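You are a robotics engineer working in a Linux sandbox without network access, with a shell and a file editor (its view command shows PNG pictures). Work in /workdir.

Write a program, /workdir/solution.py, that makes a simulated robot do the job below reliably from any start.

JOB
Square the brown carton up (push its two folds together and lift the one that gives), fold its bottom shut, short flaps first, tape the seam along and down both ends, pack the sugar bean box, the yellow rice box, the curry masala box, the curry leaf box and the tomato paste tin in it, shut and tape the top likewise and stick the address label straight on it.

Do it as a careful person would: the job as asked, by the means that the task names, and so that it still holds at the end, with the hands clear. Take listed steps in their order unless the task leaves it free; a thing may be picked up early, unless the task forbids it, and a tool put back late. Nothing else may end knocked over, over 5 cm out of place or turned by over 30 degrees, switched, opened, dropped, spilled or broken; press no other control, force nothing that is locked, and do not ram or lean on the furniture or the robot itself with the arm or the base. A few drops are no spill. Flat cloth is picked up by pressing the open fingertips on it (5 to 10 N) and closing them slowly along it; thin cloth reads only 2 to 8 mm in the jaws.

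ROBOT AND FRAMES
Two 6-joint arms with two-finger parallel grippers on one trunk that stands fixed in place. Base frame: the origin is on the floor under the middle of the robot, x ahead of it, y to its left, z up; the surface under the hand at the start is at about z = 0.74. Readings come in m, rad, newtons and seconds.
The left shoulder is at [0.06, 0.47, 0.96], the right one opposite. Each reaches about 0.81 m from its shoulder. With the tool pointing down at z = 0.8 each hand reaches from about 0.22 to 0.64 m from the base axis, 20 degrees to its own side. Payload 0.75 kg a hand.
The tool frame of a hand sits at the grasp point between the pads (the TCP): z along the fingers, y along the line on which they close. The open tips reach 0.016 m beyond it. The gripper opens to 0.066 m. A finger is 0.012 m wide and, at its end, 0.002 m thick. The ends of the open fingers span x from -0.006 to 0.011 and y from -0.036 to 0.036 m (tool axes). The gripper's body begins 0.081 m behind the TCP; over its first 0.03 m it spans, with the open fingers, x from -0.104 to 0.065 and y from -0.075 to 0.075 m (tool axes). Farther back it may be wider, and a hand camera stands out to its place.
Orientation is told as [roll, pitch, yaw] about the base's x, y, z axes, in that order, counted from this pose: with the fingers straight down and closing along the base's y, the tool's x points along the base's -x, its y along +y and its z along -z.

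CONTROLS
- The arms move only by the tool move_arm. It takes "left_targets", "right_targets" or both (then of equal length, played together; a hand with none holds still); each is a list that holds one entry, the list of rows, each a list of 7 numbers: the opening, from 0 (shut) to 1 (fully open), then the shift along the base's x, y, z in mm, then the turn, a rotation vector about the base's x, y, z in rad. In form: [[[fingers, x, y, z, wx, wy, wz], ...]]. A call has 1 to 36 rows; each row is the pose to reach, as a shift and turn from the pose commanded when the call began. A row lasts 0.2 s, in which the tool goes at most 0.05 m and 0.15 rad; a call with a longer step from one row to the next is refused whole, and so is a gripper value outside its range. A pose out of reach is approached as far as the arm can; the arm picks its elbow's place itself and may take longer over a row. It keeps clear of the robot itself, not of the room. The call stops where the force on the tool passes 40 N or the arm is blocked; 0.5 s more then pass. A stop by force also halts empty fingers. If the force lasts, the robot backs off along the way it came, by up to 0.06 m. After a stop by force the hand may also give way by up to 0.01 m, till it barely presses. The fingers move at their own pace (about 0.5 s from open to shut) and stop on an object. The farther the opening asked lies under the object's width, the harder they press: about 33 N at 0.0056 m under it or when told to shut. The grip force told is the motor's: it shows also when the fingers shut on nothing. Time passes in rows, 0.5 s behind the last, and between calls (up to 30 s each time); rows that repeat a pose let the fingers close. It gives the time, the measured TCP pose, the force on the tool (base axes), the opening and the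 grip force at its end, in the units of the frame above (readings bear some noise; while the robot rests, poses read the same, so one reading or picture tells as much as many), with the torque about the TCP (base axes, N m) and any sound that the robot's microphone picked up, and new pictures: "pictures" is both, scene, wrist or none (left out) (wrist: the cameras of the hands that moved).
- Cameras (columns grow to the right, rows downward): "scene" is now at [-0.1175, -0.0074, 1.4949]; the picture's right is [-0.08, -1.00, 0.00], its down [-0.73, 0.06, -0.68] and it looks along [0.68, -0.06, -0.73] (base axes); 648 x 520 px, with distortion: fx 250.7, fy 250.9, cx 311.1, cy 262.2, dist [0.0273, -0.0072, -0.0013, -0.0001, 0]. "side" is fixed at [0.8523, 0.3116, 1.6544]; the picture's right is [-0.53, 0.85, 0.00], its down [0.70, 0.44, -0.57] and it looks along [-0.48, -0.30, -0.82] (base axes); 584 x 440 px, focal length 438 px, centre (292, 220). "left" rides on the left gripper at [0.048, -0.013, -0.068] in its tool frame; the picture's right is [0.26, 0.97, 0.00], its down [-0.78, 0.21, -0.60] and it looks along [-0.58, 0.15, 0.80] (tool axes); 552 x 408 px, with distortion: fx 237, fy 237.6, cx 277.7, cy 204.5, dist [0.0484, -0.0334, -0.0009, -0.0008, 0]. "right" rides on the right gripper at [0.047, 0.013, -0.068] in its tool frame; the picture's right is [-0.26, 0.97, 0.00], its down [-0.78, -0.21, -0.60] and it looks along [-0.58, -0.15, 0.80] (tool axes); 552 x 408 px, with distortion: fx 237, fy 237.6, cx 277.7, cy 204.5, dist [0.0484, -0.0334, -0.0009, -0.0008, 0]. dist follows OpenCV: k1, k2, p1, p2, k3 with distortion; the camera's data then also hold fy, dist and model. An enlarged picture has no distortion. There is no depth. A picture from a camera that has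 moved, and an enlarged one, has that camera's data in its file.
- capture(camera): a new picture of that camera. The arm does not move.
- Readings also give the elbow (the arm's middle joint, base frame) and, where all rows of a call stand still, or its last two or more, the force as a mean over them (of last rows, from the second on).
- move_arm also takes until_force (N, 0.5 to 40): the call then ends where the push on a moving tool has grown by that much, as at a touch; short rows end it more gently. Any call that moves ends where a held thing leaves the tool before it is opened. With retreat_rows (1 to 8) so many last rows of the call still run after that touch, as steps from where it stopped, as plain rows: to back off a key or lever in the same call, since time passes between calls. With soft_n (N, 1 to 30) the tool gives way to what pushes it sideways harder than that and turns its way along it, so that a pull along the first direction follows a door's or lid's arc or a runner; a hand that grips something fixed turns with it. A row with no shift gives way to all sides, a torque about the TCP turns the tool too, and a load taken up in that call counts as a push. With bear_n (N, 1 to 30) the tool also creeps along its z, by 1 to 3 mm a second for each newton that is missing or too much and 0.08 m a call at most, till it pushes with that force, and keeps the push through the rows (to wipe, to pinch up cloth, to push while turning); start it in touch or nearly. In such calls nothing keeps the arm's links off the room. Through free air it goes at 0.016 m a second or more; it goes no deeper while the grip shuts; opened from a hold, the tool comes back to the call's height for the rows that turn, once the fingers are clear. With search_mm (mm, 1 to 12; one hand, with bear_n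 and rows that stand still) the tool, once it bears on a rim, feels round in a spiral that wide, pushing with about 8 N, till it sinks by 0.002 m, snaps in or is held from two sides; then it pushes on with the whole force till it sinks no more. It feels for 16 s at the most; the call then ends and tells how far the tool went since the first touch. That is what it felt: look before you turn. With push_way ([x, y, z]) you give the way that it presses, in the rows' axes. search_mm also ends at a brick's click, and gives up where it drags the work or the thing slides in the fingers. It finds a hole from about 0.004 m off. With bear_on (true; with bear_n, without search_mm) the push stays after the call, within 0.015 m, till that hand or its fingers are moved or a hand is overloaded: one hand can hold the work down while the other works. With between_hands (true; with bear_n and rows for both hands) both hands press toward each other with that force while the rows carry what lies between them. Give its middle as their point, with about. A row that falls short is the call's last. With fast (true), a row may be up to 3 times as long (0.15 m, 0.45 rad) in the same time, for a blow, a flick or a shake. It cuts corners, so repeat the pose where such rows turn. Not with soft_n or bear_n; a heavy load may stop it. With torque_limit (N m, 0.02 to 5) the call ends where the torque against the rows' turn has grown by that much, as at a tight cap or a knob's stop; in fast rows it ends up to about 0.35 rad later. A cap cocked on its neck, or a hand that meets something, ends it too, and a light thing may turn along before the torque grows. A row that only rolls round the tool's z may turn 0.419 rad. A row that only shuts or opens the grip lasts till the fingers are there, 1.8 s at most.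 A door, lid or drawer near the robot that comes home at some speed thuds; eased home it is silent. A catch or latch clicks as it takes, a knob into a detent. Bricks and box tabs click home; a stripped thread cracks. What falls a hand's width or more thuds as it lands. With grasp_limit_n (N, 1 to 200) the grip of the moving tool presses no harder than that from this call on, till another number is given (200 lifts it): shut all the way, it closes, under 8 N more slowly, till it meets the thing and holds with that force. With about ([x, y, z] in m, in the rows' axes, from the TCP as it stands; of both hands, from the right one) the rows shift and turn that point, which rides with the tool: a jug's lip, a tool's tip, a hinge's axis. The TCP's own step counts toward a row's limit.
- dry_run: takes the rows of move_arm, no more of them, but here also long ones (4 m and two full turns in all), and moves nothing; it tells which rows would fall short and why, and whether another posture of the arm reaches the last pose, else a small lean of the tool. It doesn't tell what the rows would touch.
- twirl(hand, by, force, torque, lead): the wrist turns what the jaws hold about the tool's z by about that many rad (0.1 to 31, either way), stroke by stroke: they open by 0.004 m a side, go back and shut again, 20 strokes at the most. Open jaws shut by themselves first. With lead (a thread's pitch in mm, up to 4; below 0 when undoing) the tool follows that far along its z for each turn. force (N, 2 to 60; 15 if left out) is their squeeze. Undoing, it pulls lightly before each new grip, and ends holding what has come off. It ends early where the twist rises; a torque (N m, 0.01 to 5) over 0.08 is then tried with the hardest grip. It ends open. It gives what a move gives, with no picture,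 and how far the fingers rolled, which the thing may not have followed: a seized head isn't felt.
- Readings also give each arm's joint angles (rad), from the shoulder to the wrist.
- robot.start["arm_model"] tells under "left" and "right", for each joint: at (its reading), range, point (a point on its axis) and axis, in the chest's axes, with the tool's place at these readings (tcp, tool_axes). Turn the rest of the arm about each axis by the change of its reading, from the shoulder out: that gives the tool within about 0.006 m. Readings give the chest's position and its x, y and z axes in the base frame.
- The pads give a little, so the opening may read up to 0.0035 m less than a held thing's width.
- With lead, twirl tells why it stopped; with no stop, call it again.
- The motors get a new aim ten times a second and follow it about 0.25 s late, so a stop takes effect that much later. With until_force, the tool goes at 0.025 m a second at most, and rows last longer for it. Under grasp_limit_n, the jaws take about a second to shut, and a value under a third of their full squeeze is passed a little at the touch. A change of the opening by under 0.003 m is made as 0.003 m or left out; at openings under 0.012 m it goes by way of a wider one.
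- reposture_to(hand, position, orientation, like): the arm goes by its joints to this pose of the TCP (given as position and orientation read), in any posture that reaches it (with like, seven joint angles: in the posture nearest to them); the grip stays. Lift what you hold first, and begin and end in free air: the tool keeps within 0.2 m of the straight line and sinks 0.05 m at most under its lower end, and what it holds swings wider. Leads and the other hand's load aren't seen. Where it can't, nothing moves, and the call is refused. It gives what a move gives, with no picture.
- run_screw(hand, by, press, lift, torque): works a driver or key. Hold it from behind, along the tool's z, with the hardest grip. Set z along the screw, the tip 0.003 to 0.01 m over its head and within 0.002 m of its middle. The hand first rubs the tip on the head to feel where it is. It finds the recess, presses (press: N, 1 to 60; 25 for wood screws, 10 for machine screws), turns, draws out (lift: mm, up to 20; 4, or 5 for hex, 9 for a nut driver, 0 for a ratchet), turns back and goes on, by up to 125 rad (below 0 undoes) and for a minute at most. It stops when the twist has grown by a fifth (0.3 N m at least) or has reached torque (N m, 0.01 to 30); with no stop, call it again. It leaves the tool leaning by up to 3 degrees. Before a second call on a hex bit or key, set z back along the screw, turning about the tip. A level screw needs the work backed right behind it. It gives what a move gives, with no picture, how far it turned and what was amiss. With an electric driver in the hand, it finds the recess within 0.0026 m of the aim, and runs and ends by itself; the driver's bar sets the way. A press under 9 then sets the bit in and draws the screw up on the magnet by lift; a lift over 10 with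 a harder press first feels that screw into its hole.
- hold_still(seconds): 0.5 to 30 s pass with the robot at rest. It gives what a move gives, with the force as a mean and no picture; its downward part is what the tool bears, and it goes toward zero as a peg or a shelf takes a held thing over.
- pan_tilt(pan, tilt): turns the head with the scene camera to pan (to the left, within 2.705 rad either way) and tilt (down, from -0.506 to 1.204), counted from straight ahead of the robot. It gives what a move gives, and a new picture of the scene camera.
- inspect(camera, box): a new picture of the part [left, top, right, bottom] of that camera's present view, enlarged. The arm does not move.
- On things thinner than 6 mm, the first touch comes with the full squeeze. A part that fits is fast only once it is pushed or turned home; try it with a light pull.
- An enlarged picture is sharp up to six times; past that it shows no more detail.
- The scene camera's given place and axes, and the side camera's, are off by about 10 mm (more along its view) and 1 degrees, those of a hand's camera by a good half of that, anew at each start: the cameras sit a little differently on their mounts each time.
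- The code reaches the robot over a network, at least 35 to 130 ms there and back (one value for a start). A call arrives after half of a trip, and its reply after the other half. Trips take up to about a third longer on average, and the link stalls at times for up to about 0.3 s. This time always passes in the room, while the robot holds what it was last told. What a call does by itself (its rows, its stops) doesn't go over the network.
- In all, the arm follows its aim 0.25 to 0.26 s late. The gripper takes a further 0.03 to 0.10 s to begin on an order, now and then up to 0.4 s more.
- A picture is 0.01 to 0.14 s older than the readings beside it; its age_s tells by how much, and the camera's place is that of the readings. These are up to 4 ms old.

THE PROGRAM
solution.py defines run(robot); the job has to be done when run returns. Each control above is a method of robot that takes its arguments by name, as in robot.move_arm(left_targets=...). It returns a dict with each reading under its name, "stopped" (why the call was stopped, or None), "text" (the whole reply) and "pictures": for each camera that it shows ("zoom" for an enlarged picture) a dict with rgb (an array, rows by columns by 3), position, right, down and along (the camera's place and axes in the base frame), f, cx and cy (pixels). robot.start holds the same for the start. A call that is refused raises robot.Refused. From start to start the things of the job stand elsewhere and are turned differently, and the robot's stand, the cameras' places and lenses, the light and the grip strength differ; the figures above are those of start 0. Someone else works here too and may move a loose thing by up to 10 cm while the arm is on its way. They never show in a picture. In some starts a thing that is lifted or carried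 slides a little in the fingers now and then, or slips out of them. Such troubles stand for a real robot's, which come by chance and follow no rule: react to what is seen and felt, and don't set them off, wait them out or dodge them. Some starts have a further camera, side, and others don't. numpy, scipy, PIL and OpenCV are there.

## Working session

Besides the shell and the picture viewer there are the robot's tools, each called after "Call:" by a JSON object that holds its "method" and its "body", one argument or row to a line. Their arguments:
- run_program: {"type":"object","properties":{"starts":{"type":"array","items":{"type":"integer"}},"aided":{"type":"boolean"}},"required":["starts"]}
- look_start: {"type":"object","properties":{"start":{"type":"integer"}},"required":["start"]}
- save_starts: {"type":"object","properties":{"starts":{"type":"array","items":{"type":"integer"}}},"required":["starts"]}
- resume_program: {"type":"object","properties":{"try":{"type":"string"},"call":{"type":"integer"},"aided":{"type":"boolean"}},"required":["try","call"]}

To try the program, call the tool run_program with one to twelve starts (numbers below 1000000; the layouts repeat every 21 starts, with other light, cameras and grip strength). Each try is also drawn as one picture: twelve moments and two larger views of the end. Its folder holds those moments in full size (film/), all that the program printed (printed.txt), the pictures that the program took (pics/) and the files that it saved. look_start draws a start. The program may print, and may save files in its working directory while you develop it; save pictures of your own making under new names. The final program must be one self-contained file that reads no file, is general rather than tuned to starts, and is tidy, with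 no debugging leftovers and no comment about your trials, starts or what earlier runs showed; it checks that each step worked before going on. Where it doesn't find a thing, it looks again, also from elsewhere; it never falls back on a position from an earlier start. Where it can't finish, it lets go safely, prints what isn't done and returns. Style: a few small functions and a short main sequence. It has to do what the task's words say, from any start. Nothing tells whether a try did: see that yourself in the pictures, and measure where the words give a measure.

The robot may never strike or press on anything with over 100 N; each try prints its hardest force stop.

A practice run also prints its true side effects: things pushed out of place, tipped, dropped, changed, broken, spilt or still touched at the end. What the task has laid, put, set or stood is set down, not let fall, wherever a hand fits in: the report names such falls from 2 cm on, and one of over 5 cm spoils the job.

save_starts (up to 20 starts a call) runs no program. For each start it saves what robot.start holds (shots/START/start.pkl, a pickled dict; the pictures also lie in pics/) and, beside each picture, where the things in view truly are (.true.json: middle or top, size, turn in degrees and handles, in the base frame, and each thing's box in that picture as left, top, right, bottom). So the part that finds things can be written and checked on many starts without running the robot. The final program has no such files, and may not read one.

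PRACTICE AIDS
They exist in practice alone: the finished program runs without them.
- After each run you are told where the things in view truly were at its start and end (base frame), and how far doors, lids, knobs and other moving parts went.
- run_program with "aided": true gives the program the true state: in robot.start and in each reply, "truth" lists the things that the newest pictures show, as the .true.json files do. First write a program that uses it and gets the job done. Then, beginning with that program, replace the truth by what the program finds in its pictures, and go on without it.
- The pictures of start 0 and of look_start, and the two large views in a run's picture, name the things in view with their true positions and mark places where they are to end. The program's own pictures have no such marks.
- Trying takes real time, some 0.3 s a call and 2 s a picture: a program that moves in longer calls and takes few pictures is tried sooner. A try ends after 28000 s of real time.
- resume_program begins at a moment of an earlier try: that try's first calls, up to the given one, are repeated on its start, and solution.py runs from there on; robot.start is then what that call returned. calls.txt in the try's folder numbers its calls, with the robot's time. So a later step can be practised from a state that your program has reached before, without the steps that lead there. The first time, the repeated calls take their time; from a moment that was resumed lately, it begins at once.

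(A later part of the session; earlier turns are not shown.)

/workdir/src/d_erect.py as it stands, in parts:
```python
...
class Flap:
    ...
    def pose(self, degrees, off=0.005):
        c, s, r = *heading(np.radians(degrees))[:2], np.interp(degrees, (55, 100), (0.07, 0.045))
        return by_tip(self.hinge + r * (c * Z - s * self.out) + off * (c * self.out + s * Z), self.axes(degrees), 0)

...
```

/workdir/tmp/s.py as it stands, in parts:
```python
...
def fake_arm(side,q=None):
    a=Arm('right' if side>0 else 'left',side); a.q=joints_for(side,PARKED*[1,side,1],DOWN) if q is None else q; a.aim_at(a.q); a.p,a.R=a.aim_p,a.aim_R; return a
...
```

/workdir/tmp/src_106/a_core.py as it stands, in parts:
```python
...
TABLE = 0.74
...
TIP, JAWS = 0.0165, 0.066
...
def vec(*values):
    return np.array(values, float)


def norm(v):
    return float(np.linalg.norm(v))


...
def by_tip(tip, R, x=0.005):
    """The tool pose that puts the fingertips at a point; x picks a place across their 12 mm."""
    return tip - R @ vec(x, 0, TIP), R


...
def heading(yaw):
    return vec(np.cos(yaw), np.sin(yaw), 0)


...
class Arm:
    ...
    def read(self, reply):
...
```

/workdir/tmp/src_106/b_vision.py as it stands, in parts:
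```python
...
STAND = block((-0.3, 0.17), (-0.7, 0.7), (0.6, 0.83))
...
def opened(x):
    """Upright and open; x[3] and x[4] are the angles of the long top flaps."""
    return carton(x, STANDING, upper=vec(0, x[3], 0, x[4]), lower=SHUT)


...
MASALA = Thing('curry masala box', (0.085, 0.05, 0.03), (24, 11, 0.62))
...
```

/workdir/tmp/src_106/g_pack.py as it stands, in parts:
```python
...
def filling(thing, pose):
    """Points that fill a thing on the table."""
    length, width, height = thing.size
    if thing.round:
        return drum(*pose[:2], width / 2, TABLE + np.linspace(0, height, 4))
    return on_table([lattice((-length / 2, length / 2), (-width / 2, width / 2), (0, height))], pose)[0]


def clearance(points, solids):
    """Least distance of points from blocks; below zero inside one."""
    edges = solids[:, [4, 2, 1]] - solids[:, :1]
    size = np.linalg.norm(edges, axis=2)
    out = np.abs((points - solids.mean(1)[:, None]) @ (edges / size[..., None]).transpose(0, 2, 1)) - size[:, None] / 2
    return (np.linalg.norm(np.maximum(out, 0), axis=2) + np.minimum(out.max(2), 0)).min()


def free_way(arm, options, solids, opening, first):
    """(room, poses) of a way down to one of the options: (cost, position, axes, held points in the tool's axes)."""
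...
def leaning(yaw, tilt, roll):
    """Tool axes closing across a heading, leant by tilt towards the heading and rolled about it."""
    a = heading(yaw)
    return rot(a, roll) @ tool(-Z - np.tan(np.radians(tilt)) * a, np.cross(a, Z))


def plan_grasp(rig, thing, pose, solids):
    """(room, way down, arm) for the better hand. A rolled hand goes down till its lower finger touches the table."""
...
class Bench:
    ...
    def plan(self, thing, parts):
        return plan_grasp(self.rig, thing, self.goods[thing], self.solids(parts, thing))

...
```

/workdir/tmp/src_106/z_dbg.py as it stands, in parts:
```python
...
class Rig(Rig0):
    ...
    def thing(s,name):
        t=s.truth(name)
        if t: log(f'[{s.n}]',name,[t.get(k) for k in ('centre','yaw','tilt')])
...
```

```bash
cd /workdir && cat src/g_pack.py
```

```text
# ---------------------------------------------------------------- packing

HAND = np.concatenate([lattice((-0.035, 0.035), (-0.075, 0.075), (-0.105, -0.07)),
                       lattice((-0.104, -0.04), (-0.022, 0.022), (-0.13, -0.081)),
                       lattice((0.035, 0.065), (-0.025, 0.025), (-0.1, -0.06)),
                       lattice((-0.035, 0.035), (-0.035, 0.035), (-0.22, -0.11), step=0.03)])
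FEEDER = [block((-0.036, 0.085), (-0.06, 0.06), (0, 0.075)), block((-0.057, 0), (-0.038, 0.038), (0.073, 0.077))]
GUN = [block((-0.066, 0.07), (-0.012, 0.012), (0, 0.044)), block((0.06, 0.245), (-0.048, -0.005), (0, 0.055))] + [
    block((-0.055, 0.055), (-0.023, 0.023), (0, 0.054)) @ rot(Z, a) + vec(0.124, 0.027, 0) for a in (0, 45, 90, 135)]
GUN_ROOM = block((-0.17, 0.25), (-0.07, 0.08), (0, 0.1))
WORKING_PLACE = np.array([solid((0.35, 0.265, 0.1), vec(0.359, -0.033, WORKING_YAW)), solid((0.31, 0.29, 0.1), vec(0.345, -0.025, 0))])
FLOOR = 0.0075
SLOTS = {SUGAR: (0.058, -0.005, 0, 0), RICE: (-0.012, -0.008, 0, 0.011), MASALA: (0.06, -0.003, 0.042, 0),
         LEAF: (-0.01, 0.026, 0.042, 0.014), TIN: (-0.012, -0.046, 0.042, 0.016)}


def hand_points(opening):
    """Points that fill the hand, in its tool axes."""
    fingers = [block((-0.001 - 0.4 * d, 0.005, 0.011 + 0.2 * d), (opening / 2, opening / 2 + 0.003 + 0.4 * d), (TIP - d,))
               for d in np.arange(0, 0.08, 0.007)]
    return np.concatenate([HAND] + [finger * [1, side, 1] for finger in fingers for side in (1, -1)])


def filling(thing, pose):
    """Points that fill a thing on the table."""
    length, width, height = thing.size
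    if thing.round:
        return drum(*pose[:2], width / 2, TABLE + np.linspace(0, height, 4))
    return on_table([lattice((-length / 2, length / 2), (-width / 2, width / 2), (0, height))], pose)[0]


def clearance(points, solids):
    """Least distance of points from blocks; below zero inside one."""
    edges = solids[:, [4, 2, 1]] - solids[:, :1]
    size = np.linalg.norm(edges, axis=2)
    out = np.abs((points - solids.mean(1)[:, None]) @ (edges / size[..., None]).transpose(0, 2, 1)) - size[:, None] / 2
    return (np.linalg.norm(np.maximum(out, 0), axis=2) + np.minimum(out.max(2), 0)).min()


def free_way(arm, options, solids, opening, first):
    """(room, poses) of a way down to one of the options: (cost, position, axes, held points in the tool's axes)."""
    hand = hand_points(opening)
    slopes = [0 * X] + [s * heading(a) for s in (0.15, 0.4) for a in np.arange(8) * np.pi / 4]

    def room_at(p, R, points):
        return clearance(p + points @ R.T, solids) if arm.margin(joints_for(arm.side, p, R)) > 0.07 else -1

    ranked = sorted(((min(room_at(p, R, hand), 0.01), cost, p, R, held) for cost, p, R, held in options), key=lambda o: o[1] - o[0])
    best = (-0.02, -1, None)
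    for room, cost, p, R, held in ranked[:20]:
        start, points = p - first * R[:, 2], np.r_[hand, held]
        inward = np.cross(arm.outward(p), Z)
        for lean, slope in itertools.product((0, 12, 24), slopes):
            way, least = [], room
            for t in np.linspace(0, 1, 13)[1:]:
                if least - cost > best[0] + 0.0005:
                    way.append((start + t * (0.975 - start[2]) * (Z + slope), rot(inward, lean * t) @ R))
                    least = min(least, room_at(*way[-1], points))
            if least - cost > best[0] + 0.0005:
                best = (least - cost, least, [way[-1], (start, R), (p, R)])
    return best[1:]


def carried_along(hand, before, after):
    """The pose of a hand that keeps its place on a thing whose pose on the table changes."""
    spin = about_z(after[2] - before[2])
    return vec(*after[:2], 0) + spin @ (hand[0] - vec(*before[:2], 0)), spin @ hand[1]


def leaning(yaw, tilt, roll):
    """Tool axes closing across a heading, leant by tilt towards the heading and rolled about it."""
    a = heading(yaw)
    return rot(a, roll) @ tool(-Z - np.tan(np.radians(tilt)) * a, np.cross(a, Z))


def plan_grasp(rig, thing, pose, solids):
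    """(room, way down, arm) for the better hand. A rolled hand goes down till its lower finger touches the table."""
    options, points = [], filling(thing, pose)
    for yaw, tilt, roll, off in itertools.product(pose[2] + np.radians(range(0, 360, 30 if thing.round else 180)), (10, 2, 18, 26, 40),
                                                  range(-24, 25, 6), (0,) if thing.round else (0, 0.012, -0.012)):
        level = max(0.45 * thing.size[2] - 0.0004 * abs(roll), 0.033 * np.sin(np.radians(abs(roll))) + 0.006 * np.sin(np.radians(tilt)) - 0.001)
        p, R = by_tip(vec(*pose[:2], TABLE + level) + off * heading(yaw), leaning(yaw, tilt, roll))
        cost = 0.0001 * abs(tilt - 10) + 0.006 * (tilt > 30) + 0.00001 * roll ** 2 + 0.2 * abs(off)
        options.append((cost, p, R, (points - p) @ R))
    plans = [(*free_way(arm, options, solids, JAWS, 0.55 * thing.size[2] + 0.016), arm) for arm in rig.arms]
    return max(plans, key=lambda plan: plan[0] - 0.01 * norm(plan[2].shoulder[:2] - pose[:2]))


def plan_drop(arm, thing, held, slot, box, solids):
    """(room, way down) to set a held thing crosswise on a point in the carton."""
    options = []
    for way, tilt, roll, off in itertools.product((1, -1), (-4, 3, 10, 17), range(-20, 21, 4), (0, 0.005, -0.005, 0.01, -0.01)):
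        R = leaning(box.pose[2] + way * np.pi / 2, tilt, roll)
        points = held @ R.T
        p = slot + off * box.w - vec(*points.mean(0)[:2], points[:, 2].min())
        slant = np.ptp(points[:, 2]) - thing.size[2]
        if slant < 0.028:
            options.append((0.3 * slant + 0.3 * abs(off), p, R, held))
    return free_way(arm, options, solids, min(thing.size[1] + 0.01, JAWS), 0)


class Bench:
    """What lies on the table besides the carton, and the moves that carry the goods."""

    def __init__(self, rig, eyes, gun):
        self.rig, self.eyes, self.gun = rig, eyes, gun
        self.goods, self.label, self.doubted = {}, vec(0.58, 0.28, 0), None

    def look(self):
        self.gun.seek()
        self.seek_label()
        for thing in GOODS:
            self.seek(thing)

    def seek_label(self):
        self.label = self.eyes.seek(LABEL.name, find_label, 0.25, [vec(*self.label[:2], TABLE + FEEDER_TOP)], PLACES)

    def seek(self, thing):
        last = [vec(*self.goods[thing][:2], TABLE)] if thing in self.goods else []
        self.goods[thing] = self.eyes.seek(thing.name, thing.find, 0.25, last, PLACES, also=[self.eyes.from_ahead])
        return self.goods[thing]

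    def solids(self, parts, without):
        return np.array([*parts, STAND, *on_table(FEEDER, self.label), *on_table(GUN, self.gun.pose),
                         *(solid(thing.size, pose) for thing, pose in self.goods.items() if thing is not without)])

    def plan(self, thing, parts):
        return plan_grasp(self.rig, thing, self.goods[thing], self.solids(parts, thing))

    def free_up(self, thing, parts):
        """Set aside the nearest neighbour of a thing that there is no room to grip."""
        distances = {other: norm((pose - self.goods[thing])[:2]) for other, pose in self.goods.items() if other is not thing}
        for other in sorted(distances, key=distances.get):
            if distances[other] < 0.16 and self.plan(other, parts)[0] > 0.004:
                return self.set_aside(other, parts, [solid((0.22, 0.22, 0.1), self.goods[thing])])

    def pick(self, thing, parts):
        """Take a thing off the table; gives the arm, the way it took, and the thing's points in the tool's axes.

        If the hand's camera misses it, the head looks again, and is believed if it finds it unmoved."""
        rig, pose = self.rig, self.seek(thing)
        room, way, arm = self.plan(thing, parts)
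        if room < 0.003:
            self.free_up(thing, parts)
            room, way, arm = self.plan(thing, parts)
        log(thing.name, pose, arm.name, round(room, 4))  #D
        if room < 0.001:
            raise Failed(f'there is no room to grip the {thing.name}')
        rig.go(arm, grip=1.0, grasp_limit_n=200)
        rig.sweep(arm, joints_for(arm.side, *way[0]), 0.04)
        rig.go(arm, *way[1], speed=0.1, free=True)
        view = self.eyes.hand(arm)
        seen = thing.track(view, pose)
        rig.keep(view, 'hand', pose=pose, name=thing.name); log('  seen', seen, round(thing.dbg, 2)); rig.thing(thing.name)  #D
        if seen is None or moved(pose, seen, 0.06) > 0.012:
            doubted, self.doubted, seen = self.doubted, pose, pose
            if doubted is None or norm((doubted - pose)[:2]) > 0.004:
                rig.go(arm, *way[0])
                raise Failed(f'the {thing.name} was not where it had been seen')
        self.goods[thing], way = seen, [carried_along(step, pose, seen) for step in way]
        rig.go(arm, *way[1], speed=0.05)
        rig.settle(arm)
        rig.go(arm, *way[2], speed=0.05)
        rig.show('down', arm)  #D
        if arm.lag(-Z) < 0.009:
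            rig.go(arm, grip=0, hold=5, grasp_limit_n=12)
        held = (filling(thing, seen) - arm.p) @ arm.R
        if not arm.holds(thing.size[1]):
            rig.move({arm: [(None, None, 1.0)] * 3 + way[1::-1]}, grasp_limit_n=200)
            raise Failed(f'the {thing.name} was not gripped')
        rig.move({arm: way[1::-1]}, speed=0.1)
        dbg_held(rig, arm, thing, held)  #D
        return arm, way, held

    def lay(self, arm, thing, way, slide=0 * X):
        """Set the held thing down by a way, after sliding it along just above its place."""
        rig, (p, R) = self.rig, way[-1]
        rig.sweep(arm, joints_for(arm.side, *way[0]), 0.06)
        dbg_held(rig, arm, thing)  #D
        if not arm.holds(thing.size[1]):
            raise Failed(f'the {thing.name} slipped')
        rig.go(arm, p + 0.007 * Z, R, speed=0.08, free=True)
        rig.settle(arm)
        rig.move({arm: [(p + slide + 0.005 * Z,), (p + slide - 0.001 * Z,)]}, speed=0.03)
        rig.show('set', arm); dbg_held(rig, arm, thing)  #D
        if not arm.holds(thing.size[1]) or arm.lag(-Z) > 0.02:
            raise Failed(f'the {thing.name} did not get to its place')
        rig.go(arm, grip=min((thing.size[1] + 0.009) / JAWS, 1), hold=3, grasp_limit_n=200)
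        rig.move({arm: [(p + slide + 0.03 * Z,), way[0]]}, speed=0.08)
        rig.park(arm)

    def lay_aside(self, arm, thing, grasp, parts, needed=()):
        """Set the held thing down where it and the hand have room, out of the blocks of room that are needed."""
        pose, solids = self.goods[thing], self.solids(parts, thing)
        needed = np.array([*needed, *solids, *on_table([GUN_ROOM], self.gun.pose)])
        alike = [at for other, at in self.goods.items() if other is not thing and other.colour == thing.colour]
        hand, best = hand_points(JAWS), (-1, pose, grasp)
        for x, y, spin in itertools.product(np.arange(0.32, 0.59, 0.02), np.arange(0.2, 0.53, 0.02), (0, 45, -45, 90)):
            goal = vec(x, -arm.side * y, pose[2] + np.radians(spin))
            end, own = carried_along(grasp, pose, goal), filling(thing, goal)
            cost = 0.02 * moved(pose, goal, 0.05) + 0.02 * any(norm((at - goal)[:2]) < 0.16 for at in alike)
            room = min(clearance(own, needed), 0.57 - np.abs(own[:, 1]).max(), 0.03)
            if room - cost > best[0] and all(arm.margin(joints_for(arm.side, end[0] + up * Z, end[1])) > 0.15 for up in (0, 0.2)):
                room = min(room, 2 * clearance(end[0] + hand @ end[1].T, solids))
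                best = max(best, (room - cost, goal, end), key=lambda b: b[0])
        _, goal, (p, R) = best
        log('aside', goal, round(best[0], 3))  #D
        self.lay(arm, thing, [(p + 0.2 * Z, R), (p, R)])
        self.goods[thing] = goal

    def set_aside(self, thing, parts, needed):
        arm, way, _ = self.pick(thing, parts)
        self.lay_aside(arm, thing, way[-1], [*parts, *opened(np.r_[PACKING_POSE, -0.6, -0.6])], needed)


def put_in(job, thing):
    bench, (along, across, up, slide) = job.bench, SLOTS[thing]
    job.see(opened, (-35, -35))
    box, parts = Box(job.carton, FLOOR), opened(job.carton)
    arm, way_back, held = bench.pick(thing, parts)
    room, way = plan_drop(arm, thing, held, box.at(along, across, up), box, np.array(parts))
    log('drop', round(room, 4))  #D
    try:
        if room < 0.004:
            raise Failed(f'there is no room to put the {thing.name} in')
        bench.lay(arm, thing, way, slide * box.m)
    except Failed:
        if arm.holds(thing.size[1]):
            job.rig.shift(arm, max(way_back[0][0][2] - arm.p[2], 0) * Z, speed=0.08)
            bench.lay_aside(arm, thing, way_back[-1], parts)
        raise
    del bench.goods[thing]


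def pack(job):
    for thing in GOODS:
        job.rig.retry(lambda: put_in(job, thing), tries=5)
    dbg_packed(job)  #D
```

```bash
cd /workdir && sed -n '/checkpoint.*upright\|checkpoint.*stand/,$p' runs/107_start115/log.txt | tail -60 | cut -c1-200; ls runs/107_start115 | head -50; ls runs/107_start115/pics | tail -5
```

```text
see on_end [ 0.406  -0.0328] [169.5] 1.29 (-0.4, -0.07, -0.07)
checkpoint 274 tipping the carton on end 430 cpu 21
see on_end [ 0.4062 -0.0329] [169.4] 1.31 (0, 0.07, 0)
[287] pinch l p[0.311 0.074 0.89 ] dp[ 1  0 -2] dR[ 0.4 -0.  -0.2] f[-2  6  4] w0.0027 q[ 1.4  0.5  2.  -1.8  1.2  2.6]
[287] pinch r p[ 0.279 -0.097  0.895] dp[1 0 3] dR[0.5 0.  0.2] f[0 4 1] w0.0027 q[ 1.5  0.6  1.9 -1.3  1.5  2.5]
[288]  l p[0.453 0.064 0.904] dp[-3 -2  3] dR[-0.   0.1 -0.4] f[-14  10   6] w0.0035 q[0.6 0.9 0.7 0.5 1.6 0.2]
[288]  r p[ 0.377 -0.152  0.908] dp[1 0 6] dR[ 0.3 -0.2 -1. ] f[-1 -3 11] w0.0032 q[0.6 0.3 1.9 0.6 0.8 0.5]
[288] slack left 0.026
[290]  l p[0.468 0.096 0.876] dp[2 5 3] dR[0.1 0.3 0.3] f[3 3 5] w0.0032 q[ 0.4  1.   1.   1.1  1.5 -0.3]
[290]  r p[ 0.369 -0.181  0.876] dp[ 2 -2  3] dR[ 0.2  0.1 -0.6] f[-2 -4  8] w0.0027 q[ 0.4  0.4  2.3  1.8  1.  -0.9]
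[291] slack left 0.028
[293]  l p[0.462 0.076 0.899] dp[4 4 1] dR[-0.4 -0.5 -0.2] f[-9 10  0] w0.0027 q[0.6 0.9 0.8 0.6 1.5 0.1]
[293]  r p[ 0.376 -0.16   0.901] dp[ 2 -1  4] dR[ 0.5  0.3 -1.2] f[-5 -7  3] w0.0024 q[0.5 0.2 2.  0.9 0.8 0.3]
see opened [ 0.3894 -0.0292] [157.8 -32.6 -32.6] 1.73 
checkpoint 297 setting it upright 479 cpu 22
see opened [ 0.3896 -0.0291] [157.7 -32.6 -32.5] 1.71 
sugar bean box [0.2626 0.2415 1.7536] left 0.01
  seen [0.2624 0.2418 1.7526] 0.99
[306] down l p[0.265 0.239 0.776] dp[ 2 -1  0] dR[-0.2 -0.2 -0.1] f[-2  3  2] w0.0656 q[ 0.8  0.3  2.4  0.3  0.4 -0.9]
drop 0.01
[313] set l p[ 0.339 -0.013  0.789] dp[-1 -1  0] dR[-0.1 -0.  -0.2] f[ 4 -4  7] w0.0551 q[ 0.9  1.1  0.7  0.3  1.5 -1. ]
[314] slack left 0.033
see opened [ 0.3894 -0.0292] [157.7 -32.5 -32.6] 1.72 
yellow rice box [0.4152 0.3597 0.411 ] left 0.01
  seen [0.4138 0.3615 0.4031] 1.0
[325] down l p[0.41  0.361 0.775] dp[-1  1 -1] dR[ 0.1  0.1 -0. ] f[2 0 2] w0.0651 q[ 0.2  0.5  1.9  0.1  0.9 -2.6]
drop 0.0092
[332] set l p[ 0.39  -0.037  0.788] dp[ 3 -1  8] dR[-0.5 -0.7  0.3] f[3 0 6] w0.0551 q[ 0.9  1.1  0.7  0.2  1.2 -1.1]
[333] slack left 0.035
see opened [ 0.3849 -0.0273] [157.8 -32.6 -32.8] 1.71 
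curry masala box [0.5517 0.1253 1.5901] left 0.01
  seen None 0.01
[348] slack left 0.023
[350] TROUBLE the curry masala box was not where it had been seen put_in:2033 pick:1972
[350]  l p[0.538 0.156 0.976] dp[1 2 1] dR[-0.2 -0.2  0.3] f[-1 -1 -3] w0.0651 q[ 0.5  0.8  0.6  0.3  1.6 -1. ]
[350]  r p[ 0.33  -0.42   1.051] dp[0 0 1] dR[-0.  -0.1  0. ] f[0 0 0] w0.0324 q[ 0.2 -0.3  1.9 -0.   1.5  0.2]
see opened [ 0.3848 -0.0272] [157.8 -32.5 -32.6] 1.77 
curry masala box [0.5795 0.0454 1.6282] left -0.0017
[361] TROUBLE there is no room to grip the curry masala box put_in:2033 pick:1961
[361]  l p[0.33  0.419 1.044] dp[ 0 -1 -6] dR[0.3 0.8 0.1] f[ 1  0 -4] w0.0651 q[ 0.2 -0.3  1.9 -0.   1.5  0.2]
[361]  r p[ 0.33  -0.42   1.051] dp[0 0 1] dR[-0.  -0.1  0. ] f[0 0 0] w0.0324 q[ 0.2 -0.3  1.9 -0.   1.5  0.2]
see opened [ 0.3848 -0.0271] [157.8 -32.5 -32.6] 1.77 
curry masala box [0.58   0.0411 1.6251] left -0.0006
[370] TROUBLE there is no room to grip the curry masala box put_in:2033 pick:1961
[370]  l p[0.334 0.418 1.048] dp[ 4 -2 -2] dR[0.2 0.3 0.1] f[ 4 -2  1] w0.0651 q[ 0.2 -0.3  1.9 -0.   1.5  0.2]
[370]  r p[ 0.33  -0.42   1.051] dp[0 0 1] dR[-0.  -0.1  0.1] f[0 0 0] w0.0324 q[ 0.2 -0.3  1.9 -0.   1.5  0.2]
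see opened [ 0.3848 -0.0272] [157.8 -32.5 -32.4] 1.79 
curry masala box [0.5798 0.0412 1.6246] left -0.0002
[379] TROUBLE there is no room to grip the curry masala box put_in:2033 pick:1961
[379]  l p[0.334 0.418 1.048] dp[ 4 -2 -2] dR[0.2 0.1 0.3] f[ 6 -2  2] w0.0651 q[ 0.2 -0.3  1.9 -0.   1.5  0.2]
[379]  r p[ 0.33  -0.42   1.051] dp[0 0 1] dR[-0.  -0.1  0.1] f[0 0 0] w0.0324 q[ 0.2 -0.3  1.9 -0.   1.5  0.2]
see opened [ 0.3848 -0.0271] [157.8 -32.5 -32.6] 1.76 
curry masala box [0.5797 0.0412 1.6262] left -0.0003
[388] TROUBLE there is no room to grip the curry masala box put_in:2033 pick:1961
[388]  l p[0.334 0.418 1.048] dp[ 4 -2 -2] dR[ 0.2  0.2 -0. ] f[ 6 -1  2] w0.0651 q[ 0.2 -0.3  1.9 -0.   1.5  0.2]
[388]  r p[ 0.33  -0.42   1.051] dp[0 0 1] dR[-0.  -0.1  0.1] f[0 0 0] w0.0324 q[ 0.2 -0.3  1.9 -0.   1.5  0.2]
[389] TROUBLE there is no room to grip the curry masala box pack:2050
[389]  l p[0.334 0.418 1.048] dp[ 4 -2 -2] dR[ 0.2  0.2 -0. ] f[ 6 -1  2] w0.0651 q[ 0.2 -0.3  1.9 -0.   1.5  0.2]
[389]  r p[ 0.33  -0.42   1.051] dp[0 0 1] dR[-0.  -0.1  0.1] f[0 0 0] w0.0324 q[ 0.2 -0.3  1.9 -0.   1.5  0.2]
FAILED packing the goods there is no room to grip the curry masala box
calls.txt
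ck114.pkl
ck134.pkl
ck154.pkl
ck168.pkl
ck256.pkl
ck257.pkl
ck274.pkl
ck297.pkl
ck57.pkl
film
film.png
fit114.png
fit115.png
fit134.png
fit135.png
fit154.png
fit155.png
fit167.png
fit169.png
fit180.png
fit251.png
fit258.png
fit274.png
fit275.png
fit297.png
fit298.png
fit318.png
fit337.png
fit354.png
fit363.png
fit372.png
fit381.png
gun199.png
gun203.png
log.txt
pics
printed.txt
solution.py
tape252.png
v114_box.pkl
v115_box.pkl
v134_box.pkl
v135_box.pkl
v154_box.pkl
v155_box.pkl
v167_box.pkl
v169_box.pkl
v180_box.pkl
v199_gun.pkl
433_left.png
435_scene.json
435_scene.png
436_scene.json
436_scene.png
```

View /workdir/runs/107_start115/film.png

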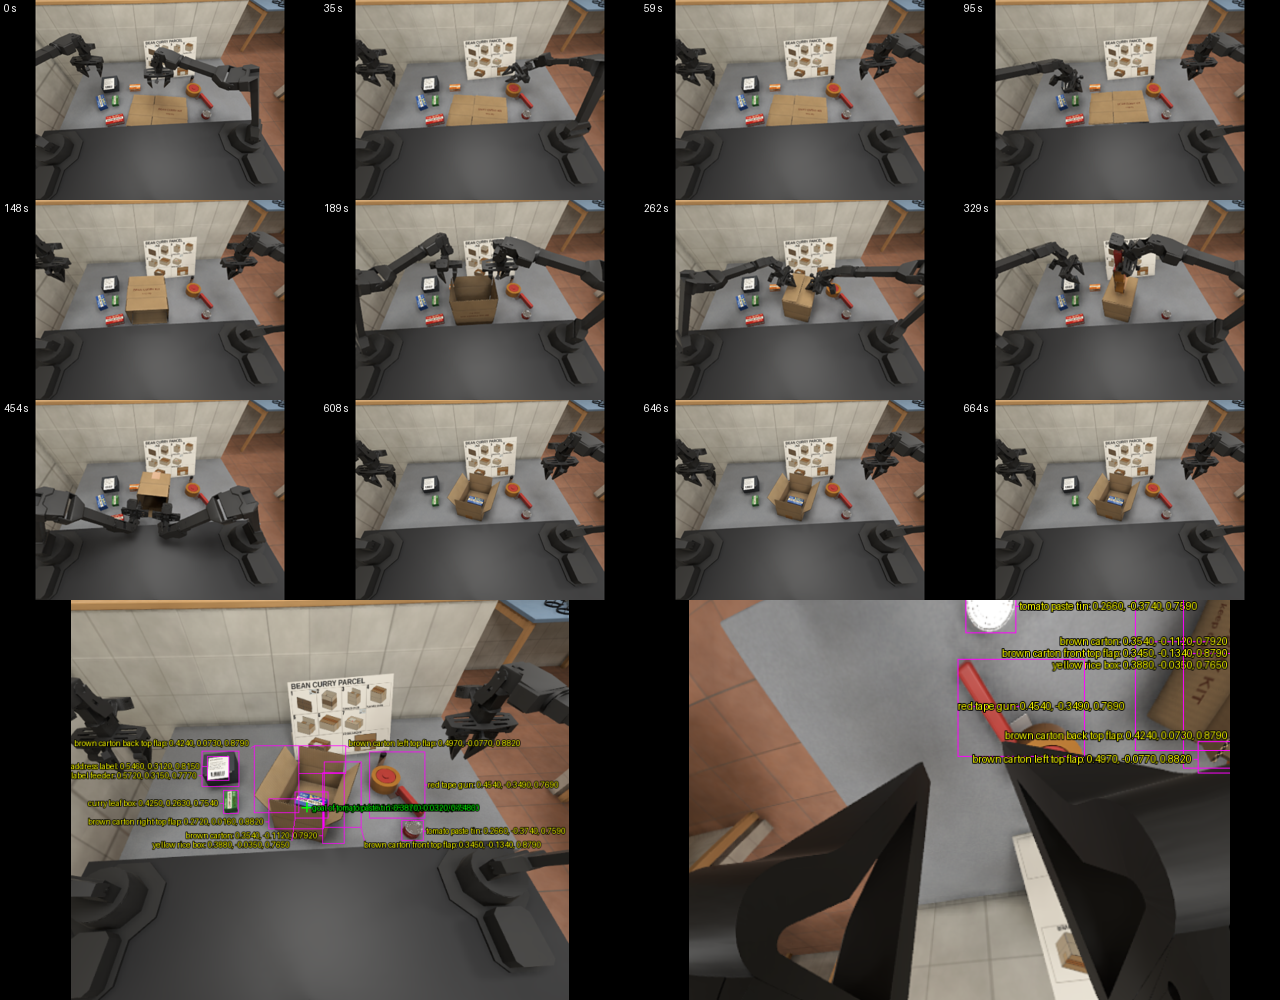

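```bash
cd /workdir && nproc && grep -n "PACKING_POSE\|^SUGAR\|^RICE\|^MASALA\|^LEAF\|^TIN\|^GOODS\|^STAND\|^LENGTH\|^SPOT" src/*.py | head -20 && sed -n '/^def opened/,/^$/p;/^def solid/,/^$/p;/^def carton_parts/,/^$/p' src/b_vision.py && cat > tmp/map.py <<'EOF'
exec(open('/workdir/tmp/s.py').read())
import time,types
from multiprocessing import Pool
rig=types.SimpleNamespace(arms=(fake_arm(-1),fake_arm(1)))
parts=opened(np.r_[0.387,-0.03,np.radians(158),-.58,-.58]); solids=np.array([*parts,STAND])
def f(a):
    x,y,yaw=a; pose=vec(x,y,np.radians(yaw))
    if clearance(filling(MASALA,pose),solids)<0.004: return None
    return plan_grasp(rig,MASALA,pose,solids)[0]
xs=np.arange(.42,.73,.04); ys=np.arange(.24,-.25,-.04); yaws=(0,45,90,135)
if __name__=='__main__':
    A=list(itertools.product(xs[::-1],ys,yaws)); t=time.time(); R=dict(zip(A,Pool(4).map(f,A)))
    print('     '+' '.join(f'{y:^12.2f}' for y in ys))
    for x in xs[::-1]: print(f'{x:.2f} '+'|'.join(''.join('  .' if R[x,y,w] is None else f'{max(-9,1000*R[x,y,w]):3.0f}' for w in yaws) for y in ys))
    print(time.time()-t)
EOF
python3 tmp/map.py
```

```text
2
src/b_vision.py:199:STAND = block((-0.3, 0.17), (-0.7, 0.7), (0.6, 0.83))
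src/b_vision.py:200:LENGTH, WIDTH, WALL, FLAP, CARD = 0.24, 0.17, 0.10, 0.085, 0.0035
src/b_vision.py:332:SUGAR = Thing('sugar bean box', (0.11, 0.056, 0.042), RED)
src/b_vision.py:333:RICE = Thing('yellow rice box', (0.11, 0.056, 0.042), (220, 28, 0.2))
src/b_vision.py:334:MASALA = Thing('curry masala box', (0.085, 0.05, 0.03), (24, 11, 0.62))
src/b_vision.py:335:LEAF = Thing('curry leaf box', (0.08, 0.046, 0.028), (110, 38, 0.22))
src/b_vision.py:336:TIN = Thing('tomato paste tin', (0.054, 0.054, 0.038), RED, bridge=0.012)
src/b_vision.py:337:GOODS = (SUGAR, RICE, MASALA, LEAF, TIN)
src/c_eyes.py:5:SPOT = vec(0.384, -0.055, TABLE)
src/f_turn.py:6:PACKING_POSE = vec(0.39, -0.034, WORKING_YAW)
src/f_turn.py:69:        t, (x, y, yaw) = np.radians(degrees), box.pose + (PACKING_POSE - box.pose) * degrees / 90
src/f_turn.py:92:    job.see(opened, (-35, -35), (0, 0), near=PACKING_POSE)
src/g_pack.py:215:        self.lay_aside(arm, thing, way[-1], [*parts, *opened(np.r_[PACKING_POSE, -0.6, -0.6])], needed)
def solid(size, pose, floor=0.0):
    return on_table([block((-size[0] / 2, size[0] / 2), (-size[1] / 2, size[1] / 2), (floor, floor + size[2]))], pose)[0]

def opened(x):
    """Upright and open; x[3] and x[4] are the angles of the long top flaps."""
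    return carton(x, STANDING, upper=vec(0, x[3], 0, x[4]), lower=SHUT)

         0.24         0.20         0.16         0.12         0.08         0.04        -0.00        -0.04        -0.08        -0.12        -0.16        -0.20        -0.24    
0.70  10 10 10 10| 10 -9 -9 10| 10 -9 -9 10| 10 -9 -9 10| -9 -9 -9 -9| -9 -9 -9 -9| -9 -9 -9 -9| -9 -9 -9 -9| -9 -9 -9 -9| 10 10 -9 -9| 10 10 -9 -9| 10 10 -9 -9| 10 10 10 10
0.66  10 10 10 10| 10 10 10 10| 10 10 10 10| 10 -9 10 10| 10 -9 -9 10| -9 -9 -9 -9| -9 -9 -9 -9| -9 -9 -9 -9|  1 10 -9 -9| 10 10 10 -9| 10 10 10 10| 10 10 10 10| 10 10 10 10
0.62  10 10 10 10| 10 10 10 10| 10 10 10 10| 10 10 10 10| 10 -9  6 10| -1 -9 -1 10| -9 -9 -9 -9| -2  7 10 -9|  9 10 10 -9| 10 10 10 10| 10 10 10 10| 10 10 10 10| 10 10 10 10
0.58  10 10 10 10| 10 10 10 10| 10 10 10 10| 10 10 10 10| 10 10 10 10| -2 -2 -2 -2| -2 -2 -2 -2| -2 -2 -2 -2|  8 10 10  3| 10 10 10 10| 10 10 10 10| 10 10 10 10| 10 10 10 10
0.54  10 10 10 10| 10 10 10 10| 10 10 10 10| 10 10 10 10|  8  8 10 10|  .  .  . -2|  .  .  .  .|  .  .  .  .|  .  .  .  .|  . -2  8  .| 10 10 10  9| 10 10 10 10| 10 10 10 10
0.50  10 10 10 10| 10 10 10 10| 10 10 10 10| 10 10 10 10| -2 -2 -2 10|  .  .  .  .|  .  .  .  .|  .  .  .  .|  .  .  .  .|  .  .  .  .|  .  .  .  .| 10 10  9 10| 10 10 10  9
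0.46  10 10 10 10| 10 10 10 10| 10 10 10 10|  9 10  9 10|  .  .  .  .|  .  .  .  .|  .  .  .  .|  .  .  .  .|  .  .  .  .|  .  .  .  .|  .  .  .  .|  7  .  .  .| 10 10 10 10
0.42  10 10 10 10| 10 10 10 10| 10 10 10 10| 10 10 10 10|  .  .  .  .|  .  .  .  .|  .  .  .  .|  .  .  .  .|  .  .  .  .|  .  .  .  .|  .  .  .  .|  9 10 -2 10| 10 10 10 10
32.2807297706604
```

```bash
cd /workdir && cat > tmp/map2.py <<'EOF'
exec(open('/workdir/tmp/map.py').read().split("if __name__")[0])
def plan_grasp(rig, thing, pose, solids):
    options, points = [], filling(thing, pose)
    for yaw, tilt, roll, off in itertools.product(pose[2] + np.radians(range(0, 360, 30 if thing.round else 180)), TILTS, ROLLS, OFFS):
        level = max(0.45 * thing.size[2] - 0.0004 * abs(roll), 0.033 * np.sin(np.radians(abs(roll))) + 0.006 * np.sin(np.radians(tilt)) - 0.001)
        p, R = by_tip(vec(*pose[:2], TABLE + level) + off * heading(yaw), leaning(yaw, tilt, roll))
        cost = 0.0001 * abs(tilt - 10) + 0.006 * (tilt > 30) + 0.00001 * roll ** 2 + 0.2 * abs(off)
        options.append((cost*.3, p, R, (points - p) @ R))
    plans = [(*free_way(arm, options, solids, JAWS, 0.55 * thing.size[2] + 0.016), arm) for arm in rig.arms]
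    return max(plans, key=lambda plan: plan[0] - 0.01 * norm(plan[2].shoulder[:2] - pose[:2]))
TILTS,ROLLS,OFFS=(10,26,40,52,64),range(-24,25,6),(0,.012,-.012,.024,-.024)
xs=np.arange(.5,.73,.04); ys=np.arange(.16,-.13,-.04)
if __name__=='__main__':
    A=list(itertools.product(xs[::-1],ys,yaws)); t=time.time(); R=dict(zip(A,Pool(2).map(f,A)))
    print('     '+' '.join(f'{y:^12.2f}' for y in ys))
    for x in xs[::-1]: print(f'{x:.2f} '+'|'.join(''.join('  .' if R[x,y,w] is None else f'{max(-9,1000*R[x,y,w]):3.0f}' for w in yaws) for y in ys))
    print(time.time()-t, plan_grasp(rig,MASALA,vec(.58,.041,1.625),solids)[0])
EOF
python3 tmp/map2.py; cat src/f_turn.py src/i_main.py
```

```text
         0.16         0.12         0.08         0.04        -0.00        -0.04        -0.08        -0.12    
0.70  10 -9 -9 10| 10 -9 -9 10| 10 -9 -9 10| -9 -9 -9 -9| -9 -9 -9 -9| -9 -9 -9 -9| -1 10 -9 -9| 10 10 -9 -9
0.66  10 10 10 10| 10 -9 10 10| 10 -9 -9 10| -2 -9 -9 10| -9 -9 -9 -9| -2 10 -9 -9| 10 10 -9 -9| 10 10 10 -9
0.62  10 10 10 10| 10 10 10 10|  9 -9 10 10| -1 -9 10 10| -2 -2 -9 10| -2 10 10 -9| 10 10 10 -9| 10 10 10 10
0.58  10 10 10 10| 10 10 10 10| 10  9 10 10| -2 -2 10 10| -2 -2 -2 -2| -2 -2  7 -2| 10 10 10 -0| 10 10 10 10
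0.54  10 10 10 10| 10 10 10 10|  5 10 10 10|  .  .  . 10|  .  .  .  .|  .  .  .  .|  .  .  .  .|  .  2 10  .
0.50  10 10 10 10| 10 10 10 10|  2 10 10 10|  .  .  .  .|  .  .  .  .|  .  .  .  .|  .  .  .  .|  .  .  .  .
16.188632488250732 0.01


# ---------------------------------------------------------------- turning over

END_POSE = vec(0.405, -0.035, np.radians(170))
PACKING_POSE = vec(0.39, -0.034, WORKING_YAW)


def carry_by_walls(rig, pose, goal, tip=0):
    """Hold the upturned carton between the fingertips by its long walls, bring it to a pose and tip it by so many degrees."""
    box, press, slope = Box(pose, 0), 0.0, {}

    def holding(arm, share, clear, gap=0.0):
        t, (x, y, yaw) = np.radians(tip * share), box.pose + (goal - box.pose) * share
        Q = about_z(yaw - box.pose[2]) @ turn(t * box.w)
        middle = vec(x, y, TABLE + clear + 0.136 * np.cos(t) + 0.1235 * np.sin(t))
        touch = middle + Q @ (0.03 * box.m * tip / 90 + 0.015 * Z - arm.side * (WIDTH / 2 + CARD + gap - press) * box.w)
        return by_tip(touch, Q @ facing(arm.side * box.w - slope[arm] * Z, box.m))

    def carry(*steps, **options):
        """Move both hands; gives how hard they then squeeze."""
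        rig.move({arm: [holding(arm, *step) for step in steps] for arm in rig.arms}, **options)
        log('squeeze', round(press, 4), [round(float(arm.lag(arm.side * box.w)), 4) for arm in rig.arms], rig.left.force, rig.right.force)  #D
        return np.mean([arm.lag(arm.side * box.w) for arm in rig.arms])

    steps = [(share, 0.012) for share in np.linspace(0, 1, 10)] + [(1, 0)]
    for arm in rig.arms:
        for slope[arm] in (0, 0.35, 0.7):
            way = [holding(arm, *step) for step in [(0, 0.03, 0.03), (0, 0)] + steps]
            if arm.posture(way)[1] > 0.03:
                break
        rig.reach(arm, way, 1.0, height=1.02)
    carry((0, 0, 0.012), speed=0.05, free=True)
    rig.settle(*rig.arms)
    while (squeeze := carry((0, 0), speed=0.03)) < 0.008:
        press += min(0.0095 - squeeze, 0.006)
        if press > 0.025:
            raise Failed('the carton is not between the hands')
    for part in (steps[:4], steps[4:7], steps[7:]):
        press += np.clip(0.009 - carry(*part, speed=0.1, spin=0.5), -0.002, 0.003)
        rig.snap(); rig.ang()  #D
    carry((1, 0, press + 0.025), (1, 0.1, press + 0.04), speed=0.08)
    rig.park()


def see_at_work(job, shape, *angles):
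    """Find the standing carton and give its flaps' angles; while it is empty, bring it back if it has left the working place."""
    found = job.see(shape, *angles)
    if shape is upturned and moved(job.carton[:3], WORKING_POSE, 0.12) > 0.03:
        carry_by_walls(job.rig, job.carton, WORKING_POSE)
        return job.see(shape, found, near=WORKING_POSE)
    return found


def tip_on_end(job):
    """Roll the upturned carton onto its far end."""
    job.see(upturned, (90, 90))
    carry_by_walls(job.rig, job.carton, END_POSE, 90)
    job.see(on_end, near=END_POSE)


def set_upright(job):
    """Pinch the long top flaps of the carton that stands on end, roll it onto its bottom and bend those flaps outwards."""
    rig = job.rig
    job.see(on_end)
    box = Box(job.carton, 0)

    def holding(arm, degrees, clear, splay):
        t, (x, y, yaw) = np.radians(degrees), box.pose + (PACKING_POSE - box.pose) * degrees / 90
        Q, out = about_z(yaw - box.pose[2]) @ rot(box.w, degrees), rot(Z, arm.side * splay)
        middle = vec(x, y, TABLE + clear + 0.1235 * np.cos(t) + 0.055 * np.sin(t))
        hinge = 0.0512 * box.m - arm.side * (WIDTH + CARD) / 2 * box.w + 0.028 * Z
        return middle + Q @ (hinge + out @ (0.063 * box.m)), Q @ out @ facing(-box.m - 0.22 * Z, box.w)

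    def carry(steps, speed=0.08):
        rig.move({arm: [holding(arm, *step) for step in steps] for arm in rig.arms}, speed=speed, spin=0.5)
        rig.snap(); rig.ang(); rig.show()  #D

    rolling = [(degrees, 0.01, min(8 + degrees / 3, 28)) for degrees in range(0, 91, 15)] + [(90, 0, 28)]
    splaying = [(90, 0, splay) for splay in np.linspace(37, 65, 4)]
    for arm in rig.arms:
        p, R = holding(arm, 0, 0, 0)
        rig.reach(arm, [(p - 0.05 * R[:, 2], R), (p, R)] + [holding(arm, *step) for step in rolling + splaying], 0.6)
    rig.pinch({arm: [holding(arm, 0, 0, 0)] for arm in rig.arms}, CARD)
    with contextlib.suppress(Failed):
        carry(rolling, speed=0.1)
        carry(splaying)
        rig.call('hold_still', seconds=8)
        carry([(90, 0, 50), (90, 0, 35)])
    rig.move({arm: [(None, None, 0.5)] * 3 + [(arm.aim_p - 0.06 * arm.aim_R[:, 2],)] for arm in rig.arms}, speed=0.08)
    rig.park()
    job.see(opened, (-35, -35), (0, 0), near=PACKING_POSE)


# ---------------------------------------------------------------- the job

def get_ready(job):
    job.rig.park()
    calibrate(job.rig, job.eyes)
    job.gun = Gun(job.rig, job.eyes)
    job.bench = Bench(job.rig, job.eyes, job.gun)


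STEPS = (('finding the carton', get_ready, 2),
         ('squaring the carton up', square_up, 1),
         ('standing it up', stand_up, 3),
         ('turning it to the working place', turn_endwise, 3),
         ('folding the short bottom flaps', fold_short, 3),
         ('shutting and taping the bottom', lambda job: tape_shut(job, upturned), 3),
         ('clearing the tape gun away', lambda job: job.gun.bring_home(), 3),
         ('tipping the carton on end', tip_on_end, 3),
         ('setting it upright', set_upright, 3),
         ('packing the goods', pack, 1),
         ('shutting the top', fold_top, 3),
         ('taping the top', lambda job: tape_shut(job, closing), 3),
         ('sticking the label on', stick_label, 1),
         ('putting the tape gun back', lambda job: job.gun.bring_home(), 3))


def run(robot):
    job = Job(robot)
    for done, (_, step, tries) in enumerate(STEPS):
        try:
            job.rig.retry(lambda: step(job), tries=tries)
        except Failed as trouble:
            with contextlib.suppress(Failed, robot.Refused):
                job.rig.withdraw()
            print(f'Stopped: {trouble}. Not done:', ', '.join(name for name, _, _ in STEPS[done:]))
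            return
    print('The carton is packed, taped and labelled.')
```

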